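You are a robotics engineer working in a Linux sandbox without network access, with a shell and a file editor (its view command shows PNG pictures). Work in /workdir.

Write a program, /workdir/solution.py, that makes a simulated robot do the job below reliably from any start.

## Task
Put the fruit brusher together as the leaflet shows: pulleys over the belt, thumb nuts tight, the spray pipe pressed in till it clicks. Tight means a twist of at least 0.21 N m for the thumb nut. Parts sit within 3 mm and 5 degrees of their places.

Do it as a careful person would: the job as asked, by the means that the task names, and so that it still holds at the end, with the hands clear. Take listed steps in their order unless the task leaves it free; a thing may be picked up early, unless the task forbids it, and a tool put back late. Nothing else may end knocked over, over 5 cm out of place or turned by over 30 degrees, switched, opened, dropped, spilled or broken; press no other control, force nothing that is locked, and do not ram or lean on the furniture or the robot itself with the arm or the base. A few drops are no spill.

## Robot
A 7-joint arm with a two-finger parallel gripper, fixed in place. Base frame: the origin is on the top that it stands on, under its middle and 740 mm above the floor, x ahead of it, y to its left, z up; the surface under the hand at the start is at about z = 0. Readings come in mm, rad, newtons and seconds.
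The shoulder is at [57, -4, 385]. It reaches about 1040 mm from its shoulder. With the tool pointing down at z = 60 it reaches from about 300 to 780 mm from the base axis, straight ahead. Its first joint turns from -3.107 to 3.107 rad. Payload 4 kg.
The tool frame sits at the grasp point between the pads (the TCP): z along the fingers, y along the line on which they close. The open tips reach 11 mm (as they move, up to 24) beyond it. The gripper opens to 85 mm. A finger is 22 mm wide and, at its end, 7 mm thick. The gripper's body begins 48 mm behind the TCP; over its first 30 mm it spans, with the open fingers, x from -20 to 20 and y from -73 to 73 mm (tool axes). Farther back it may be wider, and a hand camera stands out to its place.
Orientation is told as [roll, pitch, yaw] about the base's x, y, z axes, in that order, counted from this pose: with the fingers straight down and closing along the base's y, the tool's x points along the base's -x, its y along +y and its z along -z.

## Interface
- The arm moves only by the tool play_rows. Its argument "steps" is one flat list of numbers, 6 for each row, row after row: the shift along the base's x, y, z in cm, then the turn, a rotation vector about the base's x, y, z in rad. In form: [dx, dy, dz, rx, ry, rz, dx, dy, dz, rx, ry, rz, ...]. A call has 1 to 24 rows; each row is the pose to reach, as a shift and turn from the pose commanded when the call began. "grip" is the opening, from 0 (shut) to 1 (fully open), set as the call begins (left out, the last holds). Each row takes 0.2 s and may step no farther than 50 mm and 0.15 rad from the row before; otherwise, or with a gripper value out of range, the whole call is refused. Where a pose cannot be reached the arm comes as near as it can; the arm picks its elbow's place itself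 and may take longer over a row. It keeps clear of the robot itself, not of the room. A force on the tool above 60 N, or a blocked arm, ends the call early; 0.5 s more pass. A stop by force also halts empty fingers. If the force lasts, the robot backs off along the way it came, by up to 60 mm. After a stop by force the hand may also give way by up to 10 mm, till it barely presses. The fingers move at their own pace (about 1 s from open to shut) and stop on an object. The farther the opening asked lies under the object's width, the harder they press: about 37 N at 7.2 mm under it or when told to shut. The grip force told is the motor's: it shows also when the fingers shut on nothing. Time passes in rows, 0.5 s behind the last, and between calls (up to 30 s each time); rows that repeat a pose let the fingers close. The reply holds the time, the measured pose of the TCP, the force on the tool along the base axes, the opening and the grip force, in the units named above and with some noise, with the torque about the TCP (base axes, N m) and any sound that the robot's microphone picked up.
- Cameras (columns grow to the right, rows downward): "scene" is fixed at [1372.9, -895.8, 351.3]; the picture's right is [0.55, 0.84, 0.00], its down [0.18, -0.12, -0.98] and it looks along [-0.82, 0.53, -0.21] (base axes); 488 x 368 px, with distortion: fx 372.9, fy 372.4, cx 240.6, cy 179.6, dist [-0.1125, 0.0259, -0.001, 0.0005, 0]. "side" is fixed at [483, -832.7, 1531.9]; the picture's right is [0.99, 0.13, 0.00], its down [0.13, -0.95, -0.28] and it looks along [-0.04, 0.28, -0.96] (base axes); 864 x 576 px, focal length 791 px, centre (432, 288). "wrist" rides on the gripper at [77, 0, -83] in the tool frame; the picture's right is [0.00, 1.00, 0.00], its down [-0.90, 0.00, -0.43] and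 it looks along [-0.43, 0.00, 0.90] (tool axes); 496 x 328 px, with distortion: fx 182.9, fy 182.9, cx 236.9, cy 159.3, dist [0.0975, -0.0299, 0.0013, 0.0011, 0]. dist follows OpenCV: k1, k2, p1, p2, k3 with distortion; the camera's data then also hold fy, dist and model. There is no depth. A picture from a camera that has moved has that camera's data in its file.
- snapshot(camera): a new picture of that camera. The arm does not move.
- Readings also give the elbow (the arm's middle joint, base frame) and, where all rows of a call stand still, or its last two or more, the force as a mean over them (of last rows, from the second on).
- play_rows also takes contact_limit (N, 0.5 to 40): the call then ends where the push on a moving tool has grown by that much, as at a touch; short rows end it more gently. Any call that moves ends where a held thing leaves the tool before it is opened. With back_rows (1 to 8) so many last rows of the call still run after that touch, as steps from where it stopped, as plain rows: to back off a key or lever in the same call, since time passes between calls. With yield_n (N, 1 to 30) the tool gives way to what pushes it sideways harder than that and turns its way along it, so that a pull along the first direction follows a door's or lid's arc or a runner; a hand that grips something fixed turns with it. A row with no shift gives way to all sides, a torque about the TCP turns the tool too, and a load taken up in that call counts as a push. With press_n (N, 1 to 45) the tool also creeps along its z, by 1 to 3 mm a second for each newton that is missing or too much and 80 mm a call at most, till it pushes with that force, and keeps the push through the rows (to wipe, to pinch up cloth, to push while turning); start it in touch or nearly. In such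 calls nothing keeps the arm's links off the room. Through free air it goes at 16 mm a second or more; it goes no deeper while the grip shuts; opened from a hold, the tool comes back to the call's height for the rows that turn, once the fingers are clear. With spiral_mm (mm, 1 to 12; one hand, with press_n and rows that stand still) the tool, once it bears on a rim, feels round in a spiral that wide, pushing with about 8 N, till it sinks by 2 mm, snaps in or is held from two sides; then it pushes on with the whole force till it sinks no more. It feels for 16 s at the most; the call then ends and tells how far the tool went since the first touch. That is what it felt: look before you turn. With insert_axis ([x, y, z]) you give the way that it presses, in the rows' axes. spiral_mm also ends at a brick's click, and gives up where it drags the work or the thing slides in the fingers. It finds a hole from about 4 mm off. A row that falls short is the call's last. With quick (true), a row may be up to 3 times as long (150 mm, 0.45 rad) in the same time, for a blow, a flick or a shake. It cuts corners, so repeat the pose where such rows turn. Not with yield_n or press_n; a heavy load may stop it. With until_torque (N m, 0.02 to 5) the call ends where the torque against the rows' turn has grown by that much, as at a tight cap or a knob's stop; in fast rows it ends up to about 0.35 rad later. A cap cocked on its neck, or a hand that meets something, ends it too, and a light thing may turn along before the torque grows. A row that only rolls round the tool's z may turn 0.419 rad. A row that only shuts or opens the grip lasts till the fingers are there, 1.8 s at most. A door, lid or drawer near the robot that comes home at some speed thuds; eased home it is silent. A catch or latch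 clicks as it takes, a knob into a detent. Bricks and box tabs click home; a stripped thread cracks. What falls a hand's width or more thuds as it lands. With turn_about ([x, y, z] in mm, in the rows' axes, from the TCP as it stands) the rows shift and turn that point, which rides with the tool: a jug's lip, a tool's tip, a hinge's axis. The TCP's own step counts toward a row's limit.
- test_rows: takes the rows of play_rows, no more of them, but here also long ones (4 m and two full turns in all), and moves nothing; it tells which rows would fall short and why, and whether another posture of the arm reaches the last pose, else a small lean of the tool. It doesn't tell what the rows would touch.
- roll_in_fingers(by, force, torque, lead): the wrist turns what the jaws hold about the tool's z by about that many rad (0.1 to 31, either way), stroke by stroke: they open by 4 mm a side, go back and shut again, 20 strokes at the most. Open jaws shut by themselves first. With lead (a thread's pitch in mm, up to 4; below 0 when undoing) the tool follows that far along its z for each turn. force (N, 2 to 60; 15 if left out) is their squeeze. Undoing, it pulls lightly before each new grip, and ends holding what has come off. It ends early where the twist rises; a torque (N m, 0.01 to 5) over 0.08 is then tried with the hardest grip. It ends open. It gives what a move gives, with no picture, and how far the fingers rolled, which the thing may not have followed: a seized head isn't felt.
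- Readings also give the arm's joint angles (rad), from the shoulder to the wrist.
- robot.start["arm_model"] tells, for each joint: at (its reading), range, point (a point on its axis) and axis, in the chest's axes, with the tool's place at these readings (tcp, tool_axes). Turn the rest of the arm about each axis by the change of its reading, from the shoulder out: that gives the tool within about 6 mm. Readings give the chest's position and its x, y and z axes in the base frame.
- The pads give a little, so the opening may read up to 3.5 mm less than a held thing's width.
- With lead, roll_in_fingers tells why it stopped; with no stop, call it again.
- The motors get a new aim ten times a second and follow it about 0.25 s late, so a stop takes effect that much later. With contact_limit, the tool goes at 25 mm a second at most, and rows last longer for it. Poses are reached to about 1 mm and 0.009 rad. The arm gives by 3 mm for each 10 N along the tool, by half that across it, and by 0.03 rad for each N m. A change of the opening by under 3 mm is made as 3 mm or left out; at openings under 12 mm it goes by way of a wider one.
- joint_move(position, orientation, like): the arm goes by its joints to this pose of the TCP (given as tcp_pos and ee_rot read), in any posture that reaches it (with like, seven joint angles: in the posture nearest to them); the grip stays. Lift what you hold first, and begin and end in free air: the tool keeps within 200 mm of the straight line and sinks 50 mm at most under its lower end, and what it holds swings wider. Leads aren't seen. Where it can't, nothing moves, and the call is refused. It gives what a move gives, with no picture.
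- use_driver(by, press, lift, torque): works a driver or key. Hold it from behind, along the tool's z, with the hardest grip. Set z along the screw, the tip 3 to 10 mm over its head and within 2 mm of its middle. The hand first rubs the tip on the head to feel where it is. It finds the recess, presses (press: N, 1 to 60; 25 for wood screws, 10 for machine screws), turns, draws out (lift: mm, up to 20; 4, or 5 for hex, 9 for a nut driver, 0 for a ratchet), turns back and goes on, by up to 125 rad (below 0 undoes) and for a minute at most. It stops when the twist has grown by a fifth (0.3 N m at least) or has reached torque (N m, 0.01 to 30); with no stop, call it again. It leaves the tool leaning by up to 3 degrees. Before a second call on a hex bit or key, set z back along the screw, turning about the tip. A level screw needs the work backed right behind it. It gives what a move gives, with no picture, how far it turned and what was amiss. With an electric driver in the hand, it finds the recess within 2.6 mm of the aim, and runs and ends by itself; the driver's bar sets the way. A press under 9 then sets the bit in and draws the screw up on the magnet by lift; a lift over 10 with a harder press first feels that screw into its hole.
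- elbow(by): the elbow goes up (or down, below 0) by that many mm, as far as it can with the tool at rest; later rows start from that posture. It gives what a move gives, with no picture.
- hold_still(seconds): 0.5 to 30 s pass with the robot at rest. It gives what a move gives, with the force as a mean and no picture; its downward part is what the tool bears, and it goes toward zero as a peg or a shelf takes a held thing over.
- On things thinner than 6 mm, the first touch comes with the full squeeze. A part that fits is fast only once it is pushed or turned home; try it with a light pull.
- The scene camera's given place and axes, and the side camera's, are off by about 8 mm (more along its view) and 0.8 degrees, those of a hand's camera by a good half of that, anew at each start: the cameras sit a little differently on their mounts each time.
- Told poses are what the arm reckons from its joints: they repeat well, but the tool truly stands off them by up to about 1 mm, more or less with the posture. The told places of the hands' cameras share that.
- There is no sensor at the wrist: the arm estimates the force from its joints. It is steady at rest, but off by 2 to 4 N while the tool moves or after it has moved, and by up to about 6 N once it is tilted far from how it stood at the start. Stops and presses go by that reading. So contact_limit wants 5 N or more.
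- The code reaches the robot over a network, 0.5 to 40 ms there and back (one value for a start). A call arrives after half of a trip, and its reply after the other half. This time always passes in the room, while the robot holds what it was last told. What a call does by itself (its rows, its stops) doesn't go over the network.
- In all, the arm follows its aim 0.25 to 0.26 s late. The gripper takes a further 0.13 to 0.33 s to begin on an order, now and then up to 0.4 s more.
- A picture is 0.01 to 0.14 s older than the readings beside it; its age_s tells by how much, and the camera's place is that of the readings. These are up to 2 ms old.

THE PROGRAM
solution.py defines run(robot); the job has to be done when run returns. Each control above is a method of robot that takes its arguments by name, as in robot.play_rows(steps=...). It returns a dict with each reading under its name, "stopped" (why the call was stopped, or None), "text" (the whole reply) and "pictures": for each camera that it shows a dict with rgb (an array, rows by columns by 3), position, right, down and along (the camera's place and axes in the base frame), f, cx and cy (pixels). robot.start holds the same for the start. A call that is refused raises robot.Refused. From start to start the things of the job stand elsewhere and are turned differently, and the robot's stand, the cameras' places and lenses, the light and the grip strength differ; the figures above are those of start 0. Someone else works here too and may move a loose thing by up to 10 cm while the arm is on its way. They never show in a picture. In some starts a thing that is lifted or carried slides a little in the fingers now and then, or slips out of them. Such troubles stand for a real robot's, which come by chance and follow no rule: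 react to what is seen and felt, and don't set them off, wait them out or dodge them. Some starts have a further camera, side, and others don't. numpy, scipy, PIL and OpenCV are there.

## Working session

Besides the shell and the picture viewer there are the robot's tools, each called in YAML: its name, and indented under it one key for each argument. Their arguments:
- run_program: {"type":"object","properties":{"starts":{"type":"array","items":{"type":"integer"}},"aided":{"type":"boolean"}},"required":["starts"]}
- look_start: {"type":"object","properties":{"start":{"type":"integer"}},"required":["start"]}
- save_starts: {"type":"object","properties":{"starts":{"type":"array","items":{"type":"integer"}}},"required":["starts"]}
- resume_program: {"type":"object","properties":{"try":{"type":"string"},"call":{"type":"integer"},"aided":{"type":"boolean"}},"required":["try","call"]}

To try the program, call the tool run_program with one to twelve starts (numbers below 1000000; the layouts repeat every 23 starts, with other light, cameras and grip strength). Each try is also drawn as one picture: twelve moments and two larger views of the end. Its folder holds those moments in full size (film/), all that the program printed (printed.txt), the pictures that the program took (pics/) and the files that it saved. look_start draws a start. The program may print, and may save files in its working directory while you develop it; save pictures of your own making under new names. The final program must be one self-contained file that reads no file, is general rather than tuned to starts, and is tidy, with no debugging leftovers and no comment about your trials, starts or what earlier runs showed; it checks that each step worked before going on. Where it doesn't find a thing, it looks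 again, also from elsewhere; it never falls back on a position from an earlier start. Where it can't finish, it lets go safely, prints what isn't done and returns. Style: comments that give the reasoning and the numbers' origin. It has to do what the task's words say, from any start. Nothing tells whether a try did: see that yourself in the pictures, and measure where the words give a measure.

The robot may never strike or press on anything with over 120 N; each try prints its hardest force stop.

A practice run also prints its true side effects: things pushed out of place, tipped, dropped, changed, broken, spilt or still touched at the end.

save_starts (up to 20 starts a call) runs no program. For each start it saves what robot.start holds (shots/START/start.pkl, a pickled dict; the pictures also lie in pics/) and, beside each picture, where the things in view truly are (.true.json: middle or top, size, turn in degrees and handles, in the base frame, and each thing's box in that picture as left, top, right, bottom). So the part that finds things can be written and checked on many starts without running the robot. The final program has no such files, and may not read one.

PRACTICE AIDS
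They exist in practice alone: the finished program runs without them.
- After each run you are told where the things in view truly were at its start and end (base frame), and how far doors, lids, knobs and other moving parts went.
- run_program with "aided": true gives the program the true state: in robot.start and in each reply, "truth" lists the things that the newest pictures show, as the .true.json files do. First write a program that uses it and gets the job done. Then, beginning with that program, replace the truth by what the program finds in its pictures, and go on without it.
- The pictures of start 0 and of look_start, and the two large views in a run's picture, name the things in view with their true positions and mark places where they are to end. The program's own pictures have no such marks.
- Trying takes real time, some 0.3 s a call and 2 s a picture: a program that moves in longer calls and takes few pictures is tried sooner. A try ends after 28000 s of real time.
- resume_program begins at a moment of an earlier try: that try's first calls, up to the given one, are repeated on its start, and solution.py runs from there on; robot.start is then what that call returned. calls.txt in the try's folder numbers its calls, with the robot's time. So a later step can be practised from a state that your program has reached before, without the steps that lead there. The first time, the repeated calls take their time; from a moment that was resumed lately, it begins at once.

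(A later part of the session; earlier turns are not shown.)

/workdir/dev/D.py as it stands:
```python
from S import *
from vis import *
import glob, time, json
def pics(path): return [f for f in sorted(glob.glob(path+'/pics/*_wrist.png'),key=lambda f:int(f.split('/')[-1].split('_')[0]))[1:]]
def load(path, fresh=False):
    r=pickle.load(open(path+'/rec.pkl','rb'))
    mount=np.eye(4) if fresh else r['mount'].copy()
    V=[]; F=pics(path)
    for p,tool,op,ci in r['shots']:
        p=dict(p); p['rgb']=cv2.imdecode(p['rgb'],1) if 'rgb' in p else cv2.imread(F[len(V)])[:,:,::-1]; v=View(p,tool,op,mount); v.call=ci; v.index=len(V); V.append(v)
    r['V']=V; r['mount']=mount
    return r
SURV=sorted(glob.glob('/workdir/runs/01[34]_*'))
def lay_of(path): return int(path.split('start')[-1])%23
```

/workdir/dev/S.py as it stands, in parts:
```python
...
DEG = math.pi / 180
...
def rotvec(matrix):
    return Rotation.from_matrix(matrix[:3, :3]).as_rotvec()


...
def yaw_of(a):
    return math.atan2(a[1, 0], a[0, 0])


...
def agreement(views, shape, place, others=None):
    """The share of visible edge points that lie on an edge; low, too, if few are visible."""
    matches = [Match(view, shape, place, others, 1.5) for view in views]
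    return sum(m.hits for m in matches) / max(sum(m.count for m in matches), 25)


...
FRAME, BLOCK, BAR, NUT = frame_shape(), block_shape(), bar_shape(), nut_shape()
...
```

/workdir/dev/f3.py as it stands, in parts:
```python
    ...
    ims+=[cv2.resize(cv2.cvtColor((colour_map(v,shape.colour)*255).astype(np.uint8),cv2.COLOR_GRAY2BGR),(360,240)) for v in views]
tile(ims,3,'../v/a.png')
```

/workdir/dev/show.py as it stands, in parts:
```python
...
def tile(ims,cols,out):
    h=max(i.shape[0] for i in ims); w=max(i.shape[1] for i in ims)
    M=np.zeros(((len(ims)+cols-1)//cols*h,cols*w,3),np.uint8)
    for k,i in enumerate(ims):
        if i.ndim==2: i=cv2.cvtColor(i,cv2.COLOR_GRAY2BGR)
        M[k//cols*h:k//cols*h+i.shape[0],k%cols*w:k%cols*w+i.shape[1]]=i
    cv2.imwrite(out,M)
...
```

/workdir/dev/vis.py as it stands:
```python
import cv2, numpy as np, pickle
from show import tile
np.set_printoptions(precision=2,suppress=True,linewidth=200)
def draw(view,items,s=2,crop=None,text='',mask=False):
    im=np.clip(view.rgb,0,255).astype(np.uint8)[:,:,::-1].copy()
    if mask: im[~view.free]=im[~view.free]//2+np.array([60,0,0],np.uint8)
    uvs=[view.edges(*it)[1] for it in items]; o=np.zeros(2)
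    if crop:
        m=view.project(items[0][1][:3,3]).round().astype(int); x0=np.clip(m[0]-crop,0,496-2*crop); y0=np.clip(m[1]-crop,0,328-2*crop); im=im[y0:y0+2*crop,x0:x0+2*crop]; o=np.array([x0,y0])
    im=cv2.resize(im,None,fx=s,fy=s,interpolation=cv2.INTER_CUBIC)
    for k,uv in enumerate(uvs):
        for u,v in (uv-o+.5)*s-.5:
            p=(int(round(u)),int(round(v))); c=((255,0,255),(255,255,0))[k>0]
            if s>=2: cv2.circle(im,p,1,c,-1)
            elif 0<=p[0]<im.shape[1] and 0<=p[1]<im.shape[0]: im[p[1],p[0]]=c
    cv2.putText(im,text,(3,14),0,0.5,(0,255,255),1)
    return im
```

run_program:
  starts: [472,478,480,469,482,473,474,475,460,463,466,479]

```text
start 472: the program ran to its end; ended at 951 s after 354 calls; force stops 0; side effects: none; picture: runs/022_start472/film.png
truly, at the start (base frame, mm): bearing block middle [199.0, 425.0, 15.0], turned -153.0 degrees; bearing block middle [248.0, 295.0, 15.0], turned -175.0 degrees; bearing block middle [127.0, 433.0, 15.0], turned 0.0 degrees; bearing block middle [201.0, 286.0, 15.0], turned 143.0 degrees; bearing block middle [-31.0, 425.0, 15.0], turned 164.0 degrees; bearing block middle [152.0, 119.0, 15.0], turned 150.0 degrees; bearing block middle [417.0, 477.0, 15.0], turned 86.0 degrees; bearing block middle [-30.0, 240.0, 15.0], turned 18.0 degrees; brush roller middle [727.0, 284.0, 33.0], turned 178.0 degrees; brush roller middle [883.0, 278.0, 33.0], turned 178.0 degrees; sponge roller middle [650.0, 287.0, 33.0], turned 178.0 degrees; sponge roller middle [805.0, 281.0, 33.0], turned 178.0 degrees; clamp bar middle [446.0, 545.0, 8.0], turned 165.0 degrees; clamp bar middle [206.0, 488.0, 8.0], turned -177.0 degrees; thumb nut middle [676.0, 472.0, 12.0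], turned 124.0 degrees; thumb nut middle [592.0, 481.0, 12.0], turned -67.0 degrees
truly, at the end (base frame, mm): bearing block middle [527.0, 420.0, 60.0], turned 180.0 degrees; bearing block middle [469.0, 250.0, 60.0], turned -180.0 degrees; bearing block middle [353.0, 250.0, 60.0], turned 0.0 degrees; bearing block middle [527.0, 250.0, 60.0], turned 0.0 degrees; bearing block middle [411.0, 250.0, 60.0], turned 0.0 degrees; bearing block middle [411.0, 420.0, 60.0], turned 180.0 degrees; bearing block middle [470.0, 420.0, 60.0], turned 0.0 degrees; bearing block middle [353.0, 420.0, 60.0], turned 180.0 degrees; brush roller middle [470.0, 325.0, 65.0], turned -180.0 degrees; brush roller middle [528.0, 325.0, 65.0], turned 180.0 degrees; sponge roller middle [353.0, 325.0, 65.0], turned -180.0 degrees; sponge roller middle [411.0, 325.0, 65.0], turned 180.0 degrees; clamp bar middle [439.0, 420.0, 83.0], turned -180.0 degrees; clamp bar middle [439.0, 250.0, 83.0], turned -180.0 degrees; thumb nut middle [440.0, 250.0, 102.0], turned 85.0 degrees; thumb nut middle [440.0, 420.0, 102.0], turned -95.0 degrees
The fruit brusher is put together.

start 478: the program ran to its end; ended at 984 s after 335 calls; force stops 0; side effects: none; picture: runs/022_start478/film.png
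truly, at the start (base frame, mm): bearing block middle [756.0, -280.0, 15.0], turned 142.0 degrees; bearing block middle [936.0, -399.0, 15.0], turned -11.0 degrees; bearing block middle [613.0, -73.0, 15.0], turned 156.0 degrees; bearing block middle [563.0, -68.0, 15.0], turned 38.0 degrees; bearing block middle [664.0, -146.0, 15.0], turned 3.0 degrees; bearing block middle [756.0, -330.0, 15.0], turned -57.0 degrees; bearing block middle [742.0, -222.0, 15.0], turned -41.0 degrees; bearing block middle [459.0, -79.0, 15.0], turned 91.0 degrees; brush roller middle [154.0, -253.0, 33.0], turned 4.0 degrees; brush roller middle [-2.0, -263.0, 33.0], turned 4.0 degrees; sponge roller middle [232.0, -248.0, 33.0], turned 4.0 degrees; sponge roller middle [76.0, -258.0, 33.0], turned 4.0 degrees; clamp bar middle [406.0, -453.0, 8.0], turned 4.0 degrees; clamp bar middle [633.0, -358.0, 8.0], turned 71.0 degrees; thumb nut middle [492.0, -395.0, 12.0], turned 140.0 degrees; thumb nut middle [135.0, -453.0, 12.0], turned 68.0 degrees
truly, at the end (base frame, mm): bearing block middle [489.0, -320.0, 60.0], turned -180.0 degrees; bearing block middle [373.0, -320.0, 60.0], turned 0.0 degrees; bearing block middle [431.0, -149.0, 60.0], turned 180.0 degrees; bearing block middle [489.0, -150.0, 60.0], turned 0.0 degrees; bearing block middle [373.0, -149.0, 60.0], turned 0.0 degrees; bearing block middle [431.0, -319.0, 60.0], turned 0.0 degrees; bearing block middle [547.0, -320.0, 60.0], turned 1.0 degrees; bearing block middle [547.0, -150.0, 60.0], turned -179.0 degrees; brush roller middle [373.0, -225.0, 65.0], turned 0.0 degrees; brush roller middle [431.0, -225.0, 65.0], turned 0.0 degrees; sponge roller middle [547.0, -225.0, 65.0], turned 1.0 degrees; sponge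 roller middle [489.0, -225.0, 65.0], turned 0.0 degrees; clamp bar middle [460.0, -150.0, 83.0], turned 0.0 degrees; clamp bar middle [460.0, -320.0, 83.0], turned 180.0 degrees; thumb nut middle [460.0, -150.0, 102.0], turned 175.0 degrees; thumb nut middle [460.0, -320.0, 102.0], turned 75.0 degrees
Stopped: a spray pipe could not be put down
Not fitted: spray pipe (1 of 1)

start 480: the program ran to its end; ended at 1009 s after 359 calls; force stops 0; side effects: none; picture: runs/022_start480/film.png
truly, at the start (base frame, mm): bearing block middle [637.0, -68.0, 15.0], turned 37.0 degrees; bearing block middle [602.0, 245.0, 15.0], turned -125.0 degrees; bearing block middle [719.0, 288.0, 15.0], turned 49.0 degrees; bearing block middle [559.0, 400.0, 15.0], turned -4.0 degrees; bearing block middle [839.0, 441.0, 15.0], turned 17.0 degrees; bearing block middle [710.0, 222.0, 15.0], turned 141.0 degrees; bearing block middle [650.0, 233.0, 15.0], turned 67.0 degrees; bearing block middle [610.0, 305.0, 15.0], turned -30.0 degrees; brush roller middle [220.0, -122.0, 33.0], turned 67.0 degrees; brush roller middle [159.0, -266.0, 33.0], turned 67.0 degrees; sponge roller middle [251.0, -51.0, 33.0], turned 67.0 degrees; sponge roller middle [190.0, -194.0, 33.0], turned 67.0 degrees; clamp bar middle [621.0, -15.0, 8.0], turned 47.0 degrees; clamp bar middle [822.0, 136.0, 8.0], turned 25.0 degrees; thumb nut middle [480.0, -209.0, 12.0], turned 93.0 degrees; thumb nut middle [374.0, -253.0, 12.0], turned -173.0 degrees
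truly, at the end (base frame, mm): bearing block middle [493.0, 210.0, 60.0], turned 46.0 degrees; bearing block middle [451.0, 169.0, 60.0], turned -135.0 degrees; bearing block middle [531.0, 8.0, 60.0], turned 45.0 degrees; bearing block middle [614.0, 90.0, 60.0], turned 46.0 degrees; bearing block middle [490.0, -33.0, 60.0], turned 45.0 degrees; bearing block middle [572.0, 49.0, 60.0], turned -135.0 degrees; bearing block middle [370.0, 87.0, 60.0], turned 45.0 degrees; bearing block middle [411.0, 128.0, 60.0], turned 45.0 degrees; brush roller middle [423.0, 35.0, 65.0], turned 45.0 degrees; brush roller middle [464.0, 74.0, 65.0], turned 45.0 degrees; sponge roller middle [504.0, 116.0, 65.0], turned 45.0 degrees; sponge roller middle [545.0, 157.0, 65.0], turned 46.0 degrees; clamp bar middle [432.0, 148.0, 83.0], turned 45.0 degrees; clamp bar middle [551.0, 28.0, 83.0], turned 45.0 degrees; thumb nut middle [431.0, 148.0, 102.0], turned 84.0 degrees; thumb nut middle [552.0, 28.0, 102.0], turned 170.0 degrees
The fruit brusher is put together.

start 469: the program ran to its end; ended at 890 s after 305 calls; force stops 0; side effects: none; picture: runs/022_start469/film.png
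truly, at the start (base frame, mm): bearing block middle [412.0, 434.0, 15.0], turned -180.0 degrees; bearing block middle [168.0, 317.0, 15.0], turned -97.0 degrees; bearing block middle [-87.0, 421.0, 15.0], turned -147.0 degrees; bearing block middle [221.0, 339.0, 15.0], turned 159.0 degrees; bearing block middle [219.0, 206.0, 15.0], turned -114.0 degrees; bearing block middle [223.0, 149.0, 15.0], turned 178.0 degrees; bearing block middle [124.0, 333.0, 15.0], turned 117.0 degrees; bearing block middle [55.0, 328.0, 15.0], turned -47.0 degrees; brush roller middle [706.0, 265.0, 33.0], turned -165.0 degrees; brush roller middle [857.0, 305.0, 33.0], turned -165.0 degrees; sponge roller middle [630.0, 245.0, 33.0], turned -165.0 degrees; sponge roller middle [781.0, 285.0, 33.0], turned -165.0 degrees; clamp bar middle [490.0, 526.0, 8.0], turned 4.0 degrees; clamp bar middle [196.0, 487.0, 8.0], turned -173.0 degrees; thumb nut middle [427.0, 106.0, 12.0], turned -161.0 degrees; thumb nut middle [587.0, 454.0, 12.0], turned -56.0 degrees
truly, at the end (base frame, mm): bearing block middle [361.0, 370.0, 60.0], turned 180.0 degrees; bearing block middle [361.0, 200.0, 60.0], turned 180.0 degrees; bearing block middle [420.0, 370.0, 60.0], turned -1.0 degrees; bearing block middle [478.0, 370.0, 60.0], turned 180.0 degrees; bearing block middle [303.0, 370.0, 60.0], turned 0.0 degrees; bearing block middle [477.0, 200.0, 60.0], turned 180.0 degrees; bearing block middle [303.0, 200.0, 60.0], turned 0.0 degrees; bearing block middle [419.0, 200.0, 60.0], turned 179.0 degrees; brush roller middle [419.0, 275.0, 65.0], turned 179.0 degrees; brush roller middle [478.0, 274.0, 65.0], turned 180.0 degrees; sponge roller middle [361.0, 274.0, 65.0], turned -180.0 degrees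; sponge roller middle [302.0, 274.0, 65.0], turned -180.0 degrees; clamp bar middle [391.0, 370.0, 83.0], turned 0.0 degrees; clamp bar middle [390.0, 200.0, 83.0], turned 180.0 degrees; thumb nut middle [390.0, 370.0, 102.0], turned 171.0 degrees; thumb nut middle [390.0, 200.0, 102.0], turned -93.0 degrees
The fruit brusher is put together.

start 482: the program ran to its end; ended at 909 s after 309 calls; force stops 0; side effects: none; picture: runs/022_start482/film.png
truly, at the start (base frame, mm): bearing block middle [440.0, 241.0, 15.0], turned -178.0 degrees; bearing block middle [642.0, 142.0, 15.0], turned 16.0 degrees; bearing block middle [581.0, 110.0, 15.0], turned -171.0 degrees; bearing block middle [556.0, 320.0, 15.0], turned -25.0 degrees; bearing block middle [490.0, 261.0, 15.0], turned -155.0 degrees; bearing block middle [672.0, 107.0, 15.0], turned -122.0 degrees; bearing block middle [399.0, 211.0, 15.0], turned -108.0 degrees; bearing block middle [331.0, 157.0, 15.0], turned -23.0 degrees; brush roller middle [178.0, -180.0, 33.0], turned 40.0 degrees; brush roller middle [59.0, -281.0, 33.0], turned 40.0 degrees; sponge roller middle [238.0, -130.0, 33.0], turned 40.0 degrees; sponge roller middle [118.0, -231.0, 33.0], turned 40.0 degrees; clamp bar middle [555.0, -84.0, 8.0], turned 62.0 degrees; clamp bar middle [821.0, 332.0, 8.0], turned 160.0 degrees; thumb nut middle [629.0, -121.0, 12.0], turned -74.0 degrees; thumb nut middle [325.0, -375.0, 12.0], turned -89.0 degrees
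truly, at the end (base frame, mm): bearing block middle [341.0, 57.0, 60.0], turned -135.0 degrees; bearing block middle [419.0, -104.0, 60.0], turned 45.0 degrees; bearing block middle [501.0, -21.0, 60.0], turned -135.0 degrees; bearing block middle [461.0, -63.0, 60.0], turned 45.0 degrees; bearing block middle [542.0, 19.0, 60.0], turned -135.0 degrees; bearing block middle [299.0, 16.0, 60.0], turned -135.0 degrees; bearing block middle [381.0, 98.0, 60.0], turned -135.0 degrees; bearing block middle [422.0, 139.0, 60.0], turned 45.0 degrees; brush roller middle [353.0, -37.0, 65.0], turned 45.0 degrees; brush roller middle [395.0, 3.0, 65.0], turned 45.0 degrees; sponge roller middle [435.0, 45.0, 65.0], turned 45.0 degrees; sponge roller middle [475.0, 87.0, 65.0], turned 45.0 degrees; clamp bar middle [360.0, 77.0, 83.0], turned 44.0 degrees; clamp bar middle [482.0, -43.0, 83.0], turned -135.0 degrees; thumb nut middle [361.0, 78.0, 102.0], turned -98.0 degrees; thumb nut middle [481.0, -43.0, 102.0], turned -48.0 degrees
The fruit brusher is put together.

start 473: the program ran to its end; ended at 877 s after 313 calls; force stops 0; side effects: none; picture: runs/022_start473/film.png
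truly, at the start (base frame, mm): bearing block middle [602.0, -158.0, 15.0], turned -7.0 degrees; bearing block middle [540.0, -520.0, 15.0], turned -47.0 degrees; bearing block middle [640.0, -258.0, 15.0], turned 13.0 degrees; bearing block middle [639.0, -424.0, 15.0], turned -91.0 degrees; bearing block middle [486.0, -152.0, 15.0], turned 161.0 degrees; bearing block middle [704.0, -383.0, 15.0], turned 98.0 degrees; bearing block middle [715.0, -274.0, 15.0], turned 85.0 degrees; bearing block middle [725.0, -538.0, 15.0], turned -136.0 degrees; brush roller middle [148.0, -317.0, 33.0], turned -19.0 degrees; brush roller middle [1.0, -267.0, 33.0], turned -19.0 degrees; sponge roller middle [222.0, -342.0, 33.0], turned -19.0 degrees; sponge roller middle [75.0, -292.0, 33.0], turned -19.0 degrees; clamp bar middle [348.0, -524.0, 8.0], turned 2.0 degrees; clamp bar middle [690.0, -490.0, 8.0], turned -1.0 degrees; thumb nut middle [70.0, -485.0, 12.0], turned -71.0 degrees; thumb nut middle [180.0, -524.0, 12.0], turned -174.0 degrees
truly, at the end (base frame, mm): bearing block middle [489.0, -250.0, 60.0], turned 0.0 degrees; bearing block middle [373.0, -251.0, 60.0], turned 0.0 degrees; bearing block middle [431.0, -250.0, 60.0], turned 0.0 degrees; bearing block middle [489.0, -420.0, 60.0], turned 0.0 degrees; bearing block middle [547.0, -250.0, 60.0], turned -180.0 degrees; bearing block middle [431.0, -420.0, 60.0], turned 180.0 degrees; bearing block middle [547.0, -420.0, 60.0], turned 180.0 degrees; bearing block middle [373.0, -421.0, 60.0], turned 0.0 degrees; brush roller middle [373.0, -325.0, 65.0], turned 0.0 degrees; brush roller middle [430.0, -324.0, 65.0], turned 0.0 degrees; sponge roller middle [489.0, -325.0, 65.0], turned 0.0 degrees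; sponge roller middle [547.0, -325.0, 65.0], turned 0.0 degrees; clamp bar middle [460.0, -250.0, 83.0], turned 0.0 degrees; clamp bar middle [461.0, -420.0, 83.0], turned 0.0 degrees; thumb nut middle [460.0, -420.0, 102.0], turned -50.0 degrees; thumb nut middle [460.0, -250.0, 102.0], turned 171.0 degrees
The fruit brusher is put together.

start 474: the program ran to its end; ended at 979 s after 613 calls; force stops 0; side effects: none; picture: runs/022_start474/film.png
truly, at the start (base frame, mm): bearing block middle [601.0, 269.0, 15.0], turned -36.0 degrees; bearing block middle [637.0, -52.0, 15.0], turned -129.0 degrees; bearing block middle [759.0, 224.0, 15.0], turned -131.0 degrees; bearing block middle [702.0, 28.0, 15.0], turned -137.0 degrees; bearing block middle [940.0, 367.0, 15.0], turned -150.0 degrees; bearing block middle [655.0, 240.0, 15.0], turned 80.0 degrees; bearing block middle [781.0, 161.0, 15.0], turned -171.0 degrees; bearing block middle [623.0, 316.0, 15.0], turned 124.0 degrees; brush roller middle [333.0, -122.0, 33.0], turned 36.0 degrees; brush roller middle [206.0, -214.0, 33.0], turned 36.0 degrees; sponge roller middle [396.0, -77.0, 33.0], turned 36.0 degrees; sponge roller middle [270.0, -168.0, 33.0], turned 36.0 degrees; clamp bar middle [727.0, -39.0, 8.0], turned -144.0 degrees; clamp bar middle [913.0, 208.0, 8.0], turned -141.0 degrees; thumb nut middle [561.0, -118.0, 12.0], turned 142.0 degrees; thumb nut middle [473.0, -268.0, 12.0], turned -155.0 degrees
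truly, at the end (base frame, mm): bearing block middle [581.0, -186.0, 15.0], turned 3.0 degrees; bearing block middle [637.0, -52.0, 15.0], turned -129.0 degrees; bearing block middle [759.0, 224.0, 15.0], turned -131.0 degrees; bearing block middle [702.0, 28.0, 15.0], turned -137.0 degrees; bearing block middle [940.0, 367.0, 15.0], turned -150.0 degrees; bearing block middle [655.0, 240.0, 15.0], turned 80.0 degrees; bearing block middle [781.0, 161.0, 15.0], turned -171.0 degrees; bearing block middle [623.0, 316.0, 15.0], turned 124.0 degrees; brush roller middle [333.0, -122.0, 33.0], turned 36.0 degrees; brush roller middle [206.0, -214.0, 33.0], turned 36.0 degrees; sponge roller middle [396.0, -77.0, 33.0], turned 36.0 degrees; sponge roller middle [270.0, -168.0, 33.0], turned 36.0 degrees; clamp bar middle [727.0, -39.0, 8.0], turned -144.0 degrees; clamp bar middle [913.0, 208.0, 8.0], turned -141.0 degrees; thumb nut middle [561.0, -118.0, 12.0], turned 142.0 degrees; thumb nut middle [473.0, -268.0, 12.0], turned -155.0 degrees
Stopped: a bearing block does not go in
Not fitted: brush roller (2 of 2), sponge roller (2 of 2), spray pipe (1 of 1), clamp bar (2 of 2), thumb nut (2 of 2), bearing block (8 of 8)

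start 475: the program ran to its end; ended at 1056 s after 400 calls; force stops 0; side effects: none; picture: runs/022_start475/film.png
truly, at the start (base frame, mm): bearing block middle [638.0, 450.0, 15.0], turned -173.0 degrees; bearing block middle [913.0, 469.0, 15.0], turned -59.0 degrees; bearing block middle [594.0, 364.0, 15.0], turned 21.0 degrees; bearing block middle [751.0, 192.0, 15.0], turned 11.0 degrees; bearing block middle [840.0, 96.0, 15.0], turned 115.0 degrees; bearing block middle [734.0, 278.0, 15.0], turned -2.0 degrees; bearing block middle [675.0, 287.0, 15.0], turned -162.0 degrees; bearing block middle [938.0, 377.0, 15.0], turned -127.0 degrees; brush roller middle [340.0, -85.0, 33.0], turned 61.0 degrees; brush roller middle [263.0, -221.0, 33.0], turned 61.0 degrees; sponge roller middle [378.0, -17.0, 33.0], turned 61.0 degrees; sponge roller middle [301.0, -153.0, 33.0], turned 61.0 degrees; clamp bar middle [663.0, 13.0, 8.0], turned 60.0 degrees; clamp bar middle [845.0, 186.0, 8.0], turned 52.0 degrees; thumb nut middle [568.0, -147.0, 12.0], turned -32.0 degrees; thumb nut middle [534.0, -206.0, 12.0], turned 103.0 degrees
truly, at the end (base frame, mm): bearing block middle [684.0, 161.0, 60.0], turned -135.0 degrees; bearing block middle [561.0, 37.0, 60.0], turned 45.0 degrees; bearing block middle [564.0, 281.0, 60.0], turned 45.0 degrees; bearing block middle [482.0, 199.0, 60.0], turned 45.0 degrees; bearing block middle [643.0, 119.0, 60.0], turned -135.0 degrees; bearing block middle [441.0, 158.0, 60.0], turned 45.0 degrees; bearing block middle [523.0, 240.0, 60.0], turned -135.0 degrees; bearing block middle [601.0, 78.0, 60.0], turned -135.0 degrees; brush roller middle [534.0, 146.0, 65.0], turned 45.0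 degrees; brush roller middle [493.0, 105.0, 65.0], turned 45.0 degrees; sponge roller middle [575.0, 187.0, 65.0], turned 45.0 degrees; sponge roller middle [617.0, 229.0, 65.0], turned -135.0 degrees; clamp bar middle [501.0, 219.0, 83.0], turned 46.0 degrees; clamp bar middle [622.0, 98.0, 83.0], turned 45.0 degrees; thumb nut middle [502.0, 219.0, 102.0], turned -4.0 degrees; thumb nut middle [622.0, 99.0, 102.0], turned 85.0 degrees
The fruit brusher is put together.

start 460: the program ran to its end; ended at 992 s after 359 calls; force stops 0; side effects: none; picture: runs/022_start460/film.png
truly, at the start (base frame, mm): bearing block middle [647.0, -196.0, 15.0], turned 0.0 degrees; bearing block middle [663.0, -290.0, 15.0], turned 92.0 degrees; bearing block middle [943.0, -180.0, 15.0], turned 85.0 degrees; bearing block middle [539.0, -172.0, 15.0], turned 97.0 degrees; bearing block middle [685.0, -474.0, 15.0], turned -48.0 degrees; bearing block middle [810.0, -343.0, 15.0], turned 80.0 degrees; bearing block middle [617.0, -149.0, 15.0], turned -167.0 degrees; bearing block middle [622.0, -443.0, 15.0], turned -168.0 degrees; brush roller middle [163.0, -314.0, 33.0], turned -12.0 degrees; brush roller middle [11.0, -282.0, 33.0], turned -12.0 degrees; sponge roller middle [240.0, -330.0, 33.0], turned -12.0 degrees; sponge roller middle [87.0, -298.0, 33.0], turned -12.0 degrees; clamp bar middle [460.0, -524.0, 8.0], turned -175.0 degrees; clamp bar middle [741.0, -528.0, 8.0], turned 177.0 degrees; thumb nut middle [33.0, -490.0, 12.0], turned -55.0 degrees; thumb nut middle [251.0, -564.0, 12.0], turned -53.0 degrees
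truly, at the end (base frame, mm): bearing block middle [431.0, -250.0, 60.0], turned 0.0 degrees; bearing block middle [373.0, -250.0, 60.0], turned 180.0 degrees; bearing block middle [373.0, -421.0, 60.0], turned -180.0 degrees; bearing block middle [547.0, -250.0, 60.0], turned 0.0 degrees; bearing block middle [489.0, -420.0, 60.0], turned 0.0 degrees; bearing block middle [431.0, -420.0, 60.0], turned 0.0 degrees; bearing block middle [489.0, -250.0, 60.0], turned 180.0 degrees; bearing block middle [547.0, -420.0, 60.0], turned 180.0 degrees; brush roller middle [372.0, -325.0, 65.0], turned 0.0 degrees; brush roller middle [431.0, -326.0, 65.0], turned 0.0 degrees; sponge roller middle [489.0, -326.0, 65.0], turned 0.0 degrees; sponge roller middle [548.0, -325.0, 65.0], turned 0.0 degrees; clamp bar middle [460.0, -250.0, 83.0], turned -180.0 degrees; clamp bar middle [461.0, -419.0, 83.0], turned -180.0 degrees; thumb nut middle [460.0, -420.0, 102.0], turned -52.0 degrees; thumb nut middle [460.0, -250.0, 102.0], turned -57.0 degrees
The fruit brusher is put together.

start 463: the program ran to its end; ended at 933 s after 289 calls; force stops 0; side effects: none; picture: runs/022_start463/film.png
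truly, at the start (base frame, mm): bearing block middle [497.0, 273.0, 15.0], turned 65.0 degrees; bearing block middle [648.0, 206.0, 15.0], turned -19.0 degrees; bearing block middle [735.0, 232.0, 15.0], turned -16.0 degrees; bearing block middle [596.0, -110.0, 15.0], turned -99.0 degrees; bearing block middle [582.0, 349.0, 15.0], turned -116.0 degrees; bearing block middle [600.0, 273.0, 15.0], turned 20.0 degrees; bearing block middle [743.0, 172.0, 15.0], turned 138.0 degrees; bearing block middle [644.0, 103.0, 15.0], turned 170.0 degrees; brush roller middle [219.0, -182.0, 33.0], turned 63.0 degrees; brush roller middle [148.0, -320.0, 33.0], turned 63.0 degrees; sponge roller middle [255.0, -113.0, 33.0], turned 63.0 degrees; sponge roller middle [183.0, -251.0, 33.0], turned 63.0 degrees; clamp bar middle [668.0, -128.0, 8.0], turned -139.0 degrees; clamp bar middle [761.0, 78.0, 8.0], turned 43.0 degrees; thumb nut middle [339.0, 145.0, 12.0], turned 172.0 degrees; thumb nut middle [483.0, -256.0, 12.0], turned -63.0 degrees
truly, at the end (base frame, mm): bearing block middle [492.0, 139.0, 60.0], turned 45.0 degrees; bearing block middle [614.0, 19.0, 60.0], turned 45.0 degrees; bearing block middle [490.0, -104.0, 60.0], turned 44.0 degrees; bearing block middle [452.0, 99.0, 60.0], turned 45.0 degrees; bearing block middle [573.0, -22.0, 60.0], turned -135.0 degrees; bearing block middle [370.0, 16.0, 60.0], turned 44.0 degrees; bearing block middle [530.0, -63.0, 60.0], turned -135.0 degrees; bearing block middle [411.0, 57.0, 60.0], turned -135.0 degrees; brush roller middle [422.0, -36.0, 65.0], turned 45.0 degrees; brush roller middle [463.0, 4.0, 65.0], turned 45.0 degrees; sponge roller middle [505.0, 46.0, 65.0], turned 45.0 degrees; sponge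 roller middle [547.0, 85.0, 65.0], turned 45.0 degrees; clamp bar middle [431.0, 78.0, 83.0], turned -135.0 degrees; clamp bar middle [550.0, -42.0, 83.0], turned 45.0 degrees; thumb nut middle [552.0, -43.0, 102.0], turned 130.0 degrees; thumb nut middle [431.0, 78.0, 102.0], turned -48.0 degrees
The fruit brusher is put together.

start 466: the program ran to its end; ended at 946 s after 322 calls; force stops 0; side effects: none; picture: runs/022_start466/film.png
truly, at the start (base frame, mm): bearing block middle [893.0, 312.0, 15.0], turned 138.0 degrees; bearing block middle [708.0, 58.0, 15.0], turned -76.0 degrees; bearing block middle [777.0, 36.0, 15.0], turned -110.0 degrees; bearing block middle [751.0, -9.0, 15.0], turned -159.0 degrees; bearing block middle [638.0, -38.0, 15.0], turned -43.0 degrees; bearing block middle [423.0, 205.0, 15.0], turned -80.0 degrees; bearing block middle [618.0, 131.0, 15.0], turned -114.0 degrees; bearing block middle [607.0, 185.0, 15.0], turned 132.0 degrees; brush roller middle [197.0, -158.0, 33.0], turned 40.0 degrees; brush roller middle [77.0, -258.0, 33.0], turned 40.0 degrees; sponge roller middle [257.0, -107.0, 33.0], turned 40.0 degrees; sponge roller middle [137.0, -208.0, 33.0], turned 40.0 degrees; clamp bar middle [498.0, -174.0, 8.0], turned 44.0 degrees; clamp bar middle [892.0, 140.0, 8.0], turned -127.0 degrees; thumb nut middle [615.0, -167.0, 12.0], turned -1.0 degrees; thumb nut middle [361.0, -229.0, 12.0], turned -60.0 degrees
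truly, at the end (base frame, mm): bearing block middle [490.0, -104.0, 60.0], turned -135.0 degrees; bearing block middle [614.0, 19.0, 60.0], turned 45.0 degrees; bearing block middle [531.0, -63.0, 60.0], turned -135.0 degrees; bearing block middle [573.0, -22.0, 60.0], turned -135.0 degrees; bearing block middle [370.0, 16.0, 60.0], turned 45.0 degrees; bearing block middle [493.0, 139.0, 60.0], turned -135.0 degrees; bearing block middle [452.0, 99.0, 60.0], turned -135.0 degrees; bearing block middle [410.0, 58.0, 60.0], turned -135.0 degrees; brush roller middle [423.0, -37.0, 65.0], turned 45.0 degrees; brush roller middle [462.0, 5.0, 65.0], turned 45.0 degrees; sponge roller middle [547.0, 86.0, 65.0], turned 45.0 degrees; sponge roller middle [505.0, 46.0, 65.0], turned 45.0 degrees; clamp bar middle [430.0, 78.0, 83.0], turned 45.0 degrees; clamp bar middle [551.0, -43.0, 83.0], turned -135.0 degrees; thumb nut middle [431.0, 78.0, 102.0], turned -4.0 degrees; thumb nut middle [552.0, -43.0, 102.0], turned -48.0 degrees
The fruit brusher is put together.

start 479: the program ran to its end; ended at 913 s after 312 calls; force stops 0; side effects: none; picture: runs/022_start479/film.png
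truly, at the start (base frame, mm): bearing block middle [694.0, 141.0, 15.0], turned -52.0 degrees; bearing block middle [693.0, 265.0, 15.0], turned -34.0 degrees; bearing block middle [891.0, 101.0, 15.0], turned 144.0 degrees; bearing block middle [757.0, 171.0, 15.0], turned 117.0 degrees; bearing block middle [761.0, -24.0, 15.0], turned -25.0 degrees; bearing block middle [614.0, 262.0, 15.0], turned -178.0 degrees; bearing block middle [697.0, 199.0, 15.0], turned -113.0 degrees; bearing block middle [509.0, 240.0, 15.0], turned 87.0 degrees; brush roller middle [235.0, -146.0, 33.0], turned 36.0 degrees; brush roller middle [108.0, -237.0, 33.0], turned 36.0 degrees; sponge roller middle [298.0, -100.0, 33.0], turned 36.0 degrees; sponge roller middle [171.0, -191.0, 33.0], turned 36.0 degrees; clamp bar middle [563.0, -140.0, 8.0], turned -155.0 degrees; clamp bar middle [751.0, 79.0, 8.0], turned 53.0 degrees; thumb nut middle [275.0, -321.0, 12.0], turned -68.0 degrees; thumb nut middle [490.0, -274.0, 12.0], turned -139.0 degrees
truly, at the end (base frame, mm): bearing block middle [411.0, 57.0, 60.0], turned 45.0 degrees; bearing block middle [613.0, 19.0, 60.0], turned 46.0 degrees; bearing block middle [490.0, -105.0, 60.0], turned -135.0 degrees; bearing block middle [531.0, -64.0, 60.0], turned -135.0 degrees; bearing block middle [572.0, -22.0, 60.0], turned 45.0 degrees; bearing block middle [452.0, 98.0, 60.0], turned -135.0 degrees; bearing block middle [370.0, 16.0, 60.0], turned -135.0 degrees; bearing block middle [492.0, 139.0, 60.0], turned 46.0 degrees; brush roller middle [464.0, 4.0, 65.0], turned 45.0 degrees; brush roller middle [422.0, -36.0, 65.0], turned 45.0 degrees; sponge roller middle [505.0, 46.0, 65.0], turned 45.0 degrees;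 sponge roller middle [546.0, 86.0, 65.0], turned 46.0 degrees; clamp bar middle [431.0, 77.0, 83.0], turned -135.0 degrees; clamp bar middle [551.0, -42.0, 83.0], turned 45.0 degrees; thumb nut middle [552.0, -43.0, 102.0], turned -49.0 degrees; thumb nut middle [431.0, 78.0, 102.0], turned -138.0 degrees
The fruit brusher is put together.
```

```bash
cd /workdir/runs; head -16 022_start474/log.txt | cut -c1-200; echo; awk '/PLAN spray pipe/{f=1} f' 022_start478/log.txt | cut -c1-210 | head -30; for s in 472 480 469 482 473 475 460 463 466 479 478; do echo == $s $(grep -c spiral 022_start$s/log.txt); grep "perched\|SETBACK\|SLID$\|DROP\|thud" 022_start$s/log.txt | cut -c1-150 | head -8; done
```

```text
50s c36 v16   reloc brush roller 0.53 [4.1 0.4 0.7 0.  0.  0.3]
52s c38 v17   reloc brush roller 0.65 [  0.4   9.4  -0.4   0.   -0.  179.8]
55s c40 v18   reloc sponge roller 0.64 [  -0.4   -3.1   -0.4    0.     0.  -179.9]
57s c42 v19   reloc sponge roller 0.77 [ 0.8  3.1  0.3  0.  -0.   0.3]
62s c44 v20   reloc spray pipe 0.44 [ 0.1 10.3  0.   0.   0.  -0.2]
64s c46 v21   reloc spray pipe 0.53 [-5.9 -1.2 -0.1 -0.  -0.  -1. ]
68s c48 v22   reloc clamp bar 0.84 [-0.9 -0.1 -1.3  0.   0.  -0.2]
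70s c50 v23   reloc clamp bar 0.76 [-1.2 -0.5 -0.6 -0.   0.  -0. ]
74s c52 v24   reloc thumb nut 0.76 [ 0.3  0.7 -1.1  0.   0.   1.1]
75s c54 v25   reloc thumb nut 0.82 [ 3.1  0.1 -0.1  0.  -0.  -1.9]
83s c56 v26   reloc bearing block 0.73 [-0.8  3.5  0.3  0.   0.   0.4]
85s c58 v27   reloc bearing block 0.60 [ 0.4 -0.2 -0.4 -0.   0.  -0. ]
86s c60 v28   reloc bearing block 0.60 [ 0.2  1.9 -0.1  0.  -0.   3.6]
88s c62 v29   reloc bearing block 0.63 [ 2.7  0.  -0.1  0.  -0.   0.4]
90s c64 v30   reloc bearing block 0.67 [-0.1  1.5  0.1  0.   0.   0. ]
92s c66 v31   reloc bearing block 0.57 [ 0.4 -0.2 -0.3  0.  -0.   0.1]

878s c288 v67 PLAN spray pipe at [ 844.1 -166.4  100.8] up 1 r785 lean 25>25 w12/29  to [-134.     0.   153.5] q3 0.8
889s c292 v68   reloc spray pipe 0.90 [ 0.1 -0.2 -1.  -0.   0.  -0.3]
897s c297 v68    DROP [ 678.4 -232.3  253.4] 0.0 {} stopped in row 11: the held thing left the tool; the commanded pose is now the measured one
897s c297 v68 SETBACK stopped in row 11: the held thing left the tool; the commanded pose is now the measured one
911s c304 v71   reloc spray pipe 0.55 [ 0.4 -0.3 -0.4 -0.1 -0.   0. ]
911s c304 v71 PLAN spray pipe at [ 702.5 -125.     5.7] up 0 r650 lean 0>90 w12/30  to [-134.     0.   153.5] q3 0.1
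917s c307 v72   reloc spray pipe 0.56 [-0.1  1.   0.3 -1.3 -0.   0. ]
933s c314 v73   held 0.62 [-0.3  0.2 -0.8 -0.2 -0.1 -0.1] slid 0.72 [-5.6  0.6 -1.  -0.4 -2.4  5.1] SLID
933s c314 v73   frame 0.58 [ 0.4 -0.1 -0.8 -0.   0.   0.1]
935s c316 v74   held 0.76 [-0.  -0.1 -0.2  0.  -0.2 -0.1] slid 0.76 [ 2.2 -0.2 -0.1  0.  -0.9 -2.5] 
935s c316 v74   frame 0.61 [-0.3  0.2 -0.4 -0.2  0.1  0.1]
938s c318 v74   insert 0 [ 0.9 -0.5 18.2] [4.3, -5.5, 3.5] 
947s c319 v74    STOP stopped in row 4: it sank and bears again, or is held from two sides; the commanded pose is now the measured o [ 307.9 -264.3  163.7] [3.7, -3.7, 2.1]
947s c319 v74   spiral 0 [-1.  -8.3  8.7] [3.7, -3.7, 2.1] ['the tool went since the first touch: [-0.8, -7.6, -9.1]']
948s c321 v75   held 0.66 [ 0.1 -0.4  0.   0.2  0.1 -0.1] slid 0.67 [ -0.3  -0.2   0.1  -0.  -10.4  -1. ] 
948s c321 v75   frame 0.72 [-1.3  0.  -0.4 -0.2  0.2  0. ]
950s c323 v76   held 0.77 [ 0.  -0.1 -0.3  0.1  0.  -0. ] slid 0.73 [ 4.6 -0.4 -0.1  0.1 -1.  -4.3] 
950s c323 v76   frame 0.61 [ 0.7  0.1 -0.8  0.  -0.   0. ]
955s c325 v76   insert 1 [-0.1 -0.7 18. ] [2.2, -3.4, 4.2] 
965s c326 v76    STOP stopped in row 4: it sank and bears again, or is held from two sides; the commanded pose is now the measured o [ 309.4 -263.6  164.1] [3.7, -5.5, 1.8]
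965s c326 v76   spiral 1 [-0.1 -7.   9.8] [3.7, -5.5, 1.8] ['the tool went since the first touch: [-0.7, -6.0, -7.9]']
967s c328 v77   held 0.56 [ 0.2 -0.6 -0.1  0.2  0.2  0.1] slid 0.63 [ -0.7  -0.4  -0.    0.1 -10.4  -0.1] SLID
967s c328 v77   frame 0.69 [-0.9  0.  -0.6 -0.1  0.2  0. ]
967s c328 v77 SETBACK a spray pipe has slid too far in the fingers
969s c329 v77    STOP stopped in row 3: the arm was blocked; the commanded pose is now the measured one [ 319.9 -273.5  168.2] [1.5, -8.9, -12.7]
981s c335 v77 END Not fitted: spray pipe (1 of 1)
== 472 1
170s c111 v38   held 0.45 [ 0.2  0.6  0.6 -0.   0.4 -0. ] slid 0.79 [-0.6  0.7 -2.3 -0.   0.5  0. ] SLID
362s c212 v59   held 0.43 [ 0.1  0.3 -0.5  1.2 -0.   0.4] slid 0.73 [-0.9 -1.6  2.2  0.7  0.  -0. ] SLID
435s c254 v68   held 0.47 [-0.5  0.6 -0.3 -0.3 -0.   0.1] slid 0.69 [ 0.2 -0.9  2.4  0.4 -0.  -0.1] SLID
== 480 4
181s c109 v31 SETBACK a bearing block is not where it was
238s c142 v39   held 0.63 [ 0.3 -0.1 -0.2 -0.   0.6 -0. ] slid 0.74 [ 0.6 -0.4 -0.3  0.1 -7.   0.1] SLID
255s c149 v41   held 0.68 [ 0.4  0.   0.2  0.  -0.5  0. ] slid 0.77 [-0.7  0.2 -2.5 -0.   5.5 -0. ] SLID
299s c175 v46   held 0.77 [-0.   0.1 -0.2 -0.  -0.   0. ] slid 0.91 [ 1.3  0.3 -2.3 -0.  -2.7  0. ] SLID
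432s c239 v59    DROP [265.4 -56.6 126.1] 41.3 {'contact_limit': 20} stopped in row 17: the held thing left the tool; the commanded pose is now the me
432s c239 v59 SETBACK stopped in row 17: the held thing left the tool; the commanded pose is now the measured one
767s c324 v78   perched thumb nut 0.88 [  0.  -85.   89.9  -0.7  -0.9  10.8]
767s c324 v78 SETBACK a thumb nut does not sit right
== 469 1
79s c47 v19   held 0.56 [-0.8  0.5 -0.4  0.   0.3 -0. ] slid 0.90 [-0.4  0.4 -3.5 -0.  -0.1 -0. ] SLID
310s c177 v46   held 0.54 [-0.2 -0.2  0.9 -0.3 -0.  -0.1] slid 0.73 [-0.1 -1.2  0.8  0.5  0.  -0.2] SLID
== 482 5
895s c299 v71   held 0.78 [ 0.2  0.1  0.5  0.1  0.9 -0. ] slid 0.88 [ 1.2  1.2  3.8 -0.2  1.2 -0. ] SLID
== 473 1
== 475 1
90s c61 v22    DROP [674.9 286.9  79.4] 0.0 {'contact_limit': 20} stopped in row 10: the held thing left the tool; the commanded pose is now the measu
90s c61 v22 SETBACK stopped in row 10: the held thing left the tool; the commanded pose is now the measured one
252s c160 v44   held 0.24 [ 0.1  0.2 -0.1 -0.   0.1 -0. ] slid 0.83 [ 5.7 -0.4  0.5  0.  -0.3 -0. ] SLID
408s c240 v59    DROP [ 397.9 -128.   185. ] 32.4 {} stopped in row 4: the held thing left the tool; the commanded pose is now the measured one
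408s c240 v59 SETBACK stopped in row 4: the held thing left the tool; the commanded pose is now the measured one
454s c256 v64   held 0.52 [ 1.5  0.   0.6  0.4  0.  -0.2] slid 0.71 [ 0.2  0.3  5.3  3.5 -0.   0.6] SLID
== 460 2
62s c37 v16 SETBACK a bearing block is not where it was
414s c231 v57   held 0.58 [-0.6  0.   0.6  0.4 -0.  -0.1] slid 0.73 [-0.6 -1.1  0.6  0.7  0.  -0.1] SLID
== 463 3
918s c279 v65   held 0.48 [ 0.1 -0.2  0.1 -0.6  1.1  0.4] slid 0.82 [ 0.4  1.1  0.6 -1.1  3.5  0.6] SLID
== 466 3
265s c147 v40   held 0.38 [-0.5  0.5 -0.2 -0.  -0.  -0. ] slid 0.75 [-0.8 -2.5  1.2 -0.6  0.1 -0.4] SLID
490s c259 v64   held 0.74 [ 0.4 -0.3  0.4  0.  -0.4 -0.1] slid 0.84 [ 0.8 -0.5  0.9 -0.3 -0.9 -0.1] SLID
== 479 2
68s c42 v16 SETBACK the fingers missed a bearing block
271s c156 v41   held 0.78 [ 0.3  0.3 -0.2 -0.   0.  -0. ] slid 0.90 [ 1.6  0.3 -0.6 -0.  -2.6 -0. ] SLID
== 478 6
162s c100 v29   held 0.82 [-0.4 -0.5 -0.5  0.  -0.4 -0. ] slid 0.90 [ 0.5 -0.5 -3.2  0.  -0.1 -0. ] SLID
276s c164 v42   held 0.48 [ 0.5 -0.3  0.3 -0.   0.3  0. ] slid 0.87 [-0.  -0.4 -4.1 -0.   0.3 -0. ] SLID
897s c297 v68    DROP [ 678.4 -232.3  253.4] 0.0 {} stopped in row 11: the held thing left the tool; the commanded pose is now the measured one
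897s c297 v68 SETBACK stopped in row 11: the held thing left the tool; the commanded pose is now the measured one
933s c314 v73   held 0.62 [-0.3  0.2 -0.8 -0.2 -0.1 -0.1] slid 0.72 [-5.6  0.6 -1.  -0.4 -2.4  5.1] SLID
967s c328 v77   held 0.56 [ 0.2 -0.6 -0.1  0.2  0.2  0.1] slid 0.63 [ -0.7  -0.4  -0.    0.1 -10.4  -0.1] SLID
967s c328 v77 SETBACK a spray pipe has slid too far in the fingers
```

```bash
cd /workdir/runs; grep survey 022_*/log.txt | cut -c1-170; sed -n 17,32p 022_start474/log.txt | cut -c1-170; cd ../dev; cat > c1.py <<'E'
from D import *
import sys
r=load(glob.glob('/workdir/runs/'+sys.argv[1].replace('_','_start'))[0]); V=r['V']; fr=r['frame']
print(r['mount'][:3,3],rotvec(r['mount'])/DEG,fr[:3,3],yaw_of(fr)/DEG)
print([round(agreement([v],FRAME,fr),2) for v in V[:16]])
tile([draw(v,[(FRAME,fr)],1) for v in V[:6]],3,'../v/a.png')
E
python c1.py 022_474
```

```text
022_start460/log.txt:46s c34 v15 survey [ 460.  -334.1   -0.1] [1.7 0.5 3.4] (1408.86083984375, 718.5338134765625) ['b', 'b', 's', 's'] 17
022_start463/log.txt:45s c34 v15 survey [491.2  18.6  -0.1] [-0.6 -1.6 -1.6] (1407.4986572265625, 719.9996948242188) ['b', 'b', 's', 's'] 17
022_start466/log.txt:64s c38 v17 survey [491.5  17.3  -0.1] [ 6.8  3.3 -4.3] (1407.5003662109375, 714.9993896484375) ['b', 'b', 's', 's'] 17
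022_start469/log.txt:63s c38 v17 survey [389.6 284.8  -0.1] [ 0.4  1.9 -5.7] (715.9905395507812, 1241.522216796875) ['b', 'b', 's', 's'] 17
022_start472/log.txt:81s c58 v27 survey [440.3 334.1   0. ] [-0.2 -3.5  9.7] (1239.9996337890625, 717.4998779296875) ['b', 'b', 's', 's'] 17
022_start473/log.txt:52s c36 v16 survey [ 459.7 -334.7   -0.1] [ 2.   1.8 -4.8] (1408.792724609375, 715.773193359375) ['b', 'b', 's', 's'] 17
022_start474/log.txt:127s c89 v42 survey [560.5  90.    0.2] [ 0.5 -2.3  7.7] (1407.4998779296875, 722.4998779296875) ['b', 'b', 's', 's'] 16
022_start475/log.txt:62s c40 v18 survey [561.9 159.4  -0.1] [1.9 2.1 4.9] (1408.986083984375, 713.5995483398438) ['b', 'b', 's', 's'] 17
022_start478/log.txt:46s c34 v15 survey [ 460.2 -234.4   -0.1] [-1.7  0.8 -3.9] (717.499755859375, 1407.499755859375) ['b', 'b', 's', 's'] 17
022_start479/log.txt:45s c34 v15 survey [490.8  17.4  -0.1] [ 1.   2.7 -0.8] (1409.99951171875, 717.4999389648438) ['b', 'b', 's', 's'] 17
022_start480/log.txt:45s c34 v15 survey [492.   87.6  -0. ] [-2.6  2.4 -4.1] (1407.4998779296875, 717.4999389648438) ['b', 'b', 's', 's'] 17
022_start482/log.txt:65s c40 v18 survey [419.7  18.6  -0.1] [-2.3  3.3 -3.8] (1408.3531494140625, 715.6768188476562) ['b', 'b', 's', 's'] 17
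92s c66 v31   reloc bearing block 0.71 [-0.2 -1.3 -0.4 -0.  -0.  -4.7]
94s c68 v32   reloc bearing block 0.50 [ 1.1 -0.1  0.1 -0.  -0.   1.3]
127s c89 v42   reloc bearing block 0.38 [ 15.9  15.9   9.4 -69.4 -69.1  69.1]
127s c89 v42 survey [560.5  90.    0.2] [ 0.5 -2.3  7.7] (1407.4998779296875, 722.4998779296875) ['b', 'b', 's', 's'] 16
127s c89 v42 PLAN bearing block at [601.2 272.6  15.1] up 1 r602 lean 26>26 w19/37  to [87. 85. 45.] q3 0.7
137s c93 v43   reloc bearing block 0.65 [-0.5  3.3 -0.   0.   0.   0.1]
150s c99 v44   held 0.55 [ 0.3  0.6  0.4 -0.   0.5  0. ] slid 0.71 [ 5.   0.8  2.5 -0.  -8.7  0. ] SLID
150s c99 v44   frame 0.49 [-0.8 -1.  -0.7  0.1  0.   0. ]
151s c101 v45   held 0.74 [-0.1 -0.3 -0.  -0.  -0.   0. ] slid 0.77 [-4.8 -0.5  3.3 -0.1  8.8  0.1] 
151s c101 v45   frame 0.55 [-1.1 -1.7  0.2 -0.2  0.  -0. ]
154s c103 v45   insert 0 [ 0.2 -0.9 30. ] [3.3, -1.0, 0.7] 
166s c104 v45    STOP stopped in row 4: it sank and bears again, or is held from two sides; the commanded pose is now the measured o [551.  199.8 102.9] [3.9, -2.1, 0.0]
166s c104 v45   spiral 0 [-3.9 -3.7 22. ] [3.9, -2.1, 0.0] ['the tool went since the first touch: [-4.6, -3.0, -7.9]']
167s c106 v46   held 0.76 [-0.1  0.1 -0.1  0.   0.  -0. ] slid 0.80 [-4.8 -0.1  3.2 -0.   8.9  0.1] SLID
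167s c106 v46   frame 0.57 [-1.4 -1.5  0.8 -0.1 -0.  -0.1]
168s c108 v47   held 0.80 [-0.1 -0.2 -0.  -0.   0.   0. ] slid 0.70 [-4.1  0.   3.3  0.   6.2  0. ] 
[ 0.49 -2.35  7.68] [-0.2   0.   -0.17] [560.53  90.03   0.24] 45.05129269223241
[0.72, 0.61, 0.53, 0.39, 0.55, 0.5, 0.43, 0.48, 0.52, 0.39, 0.52, 0.47, 0.0, 0.0, 0.37, 0.32]
```

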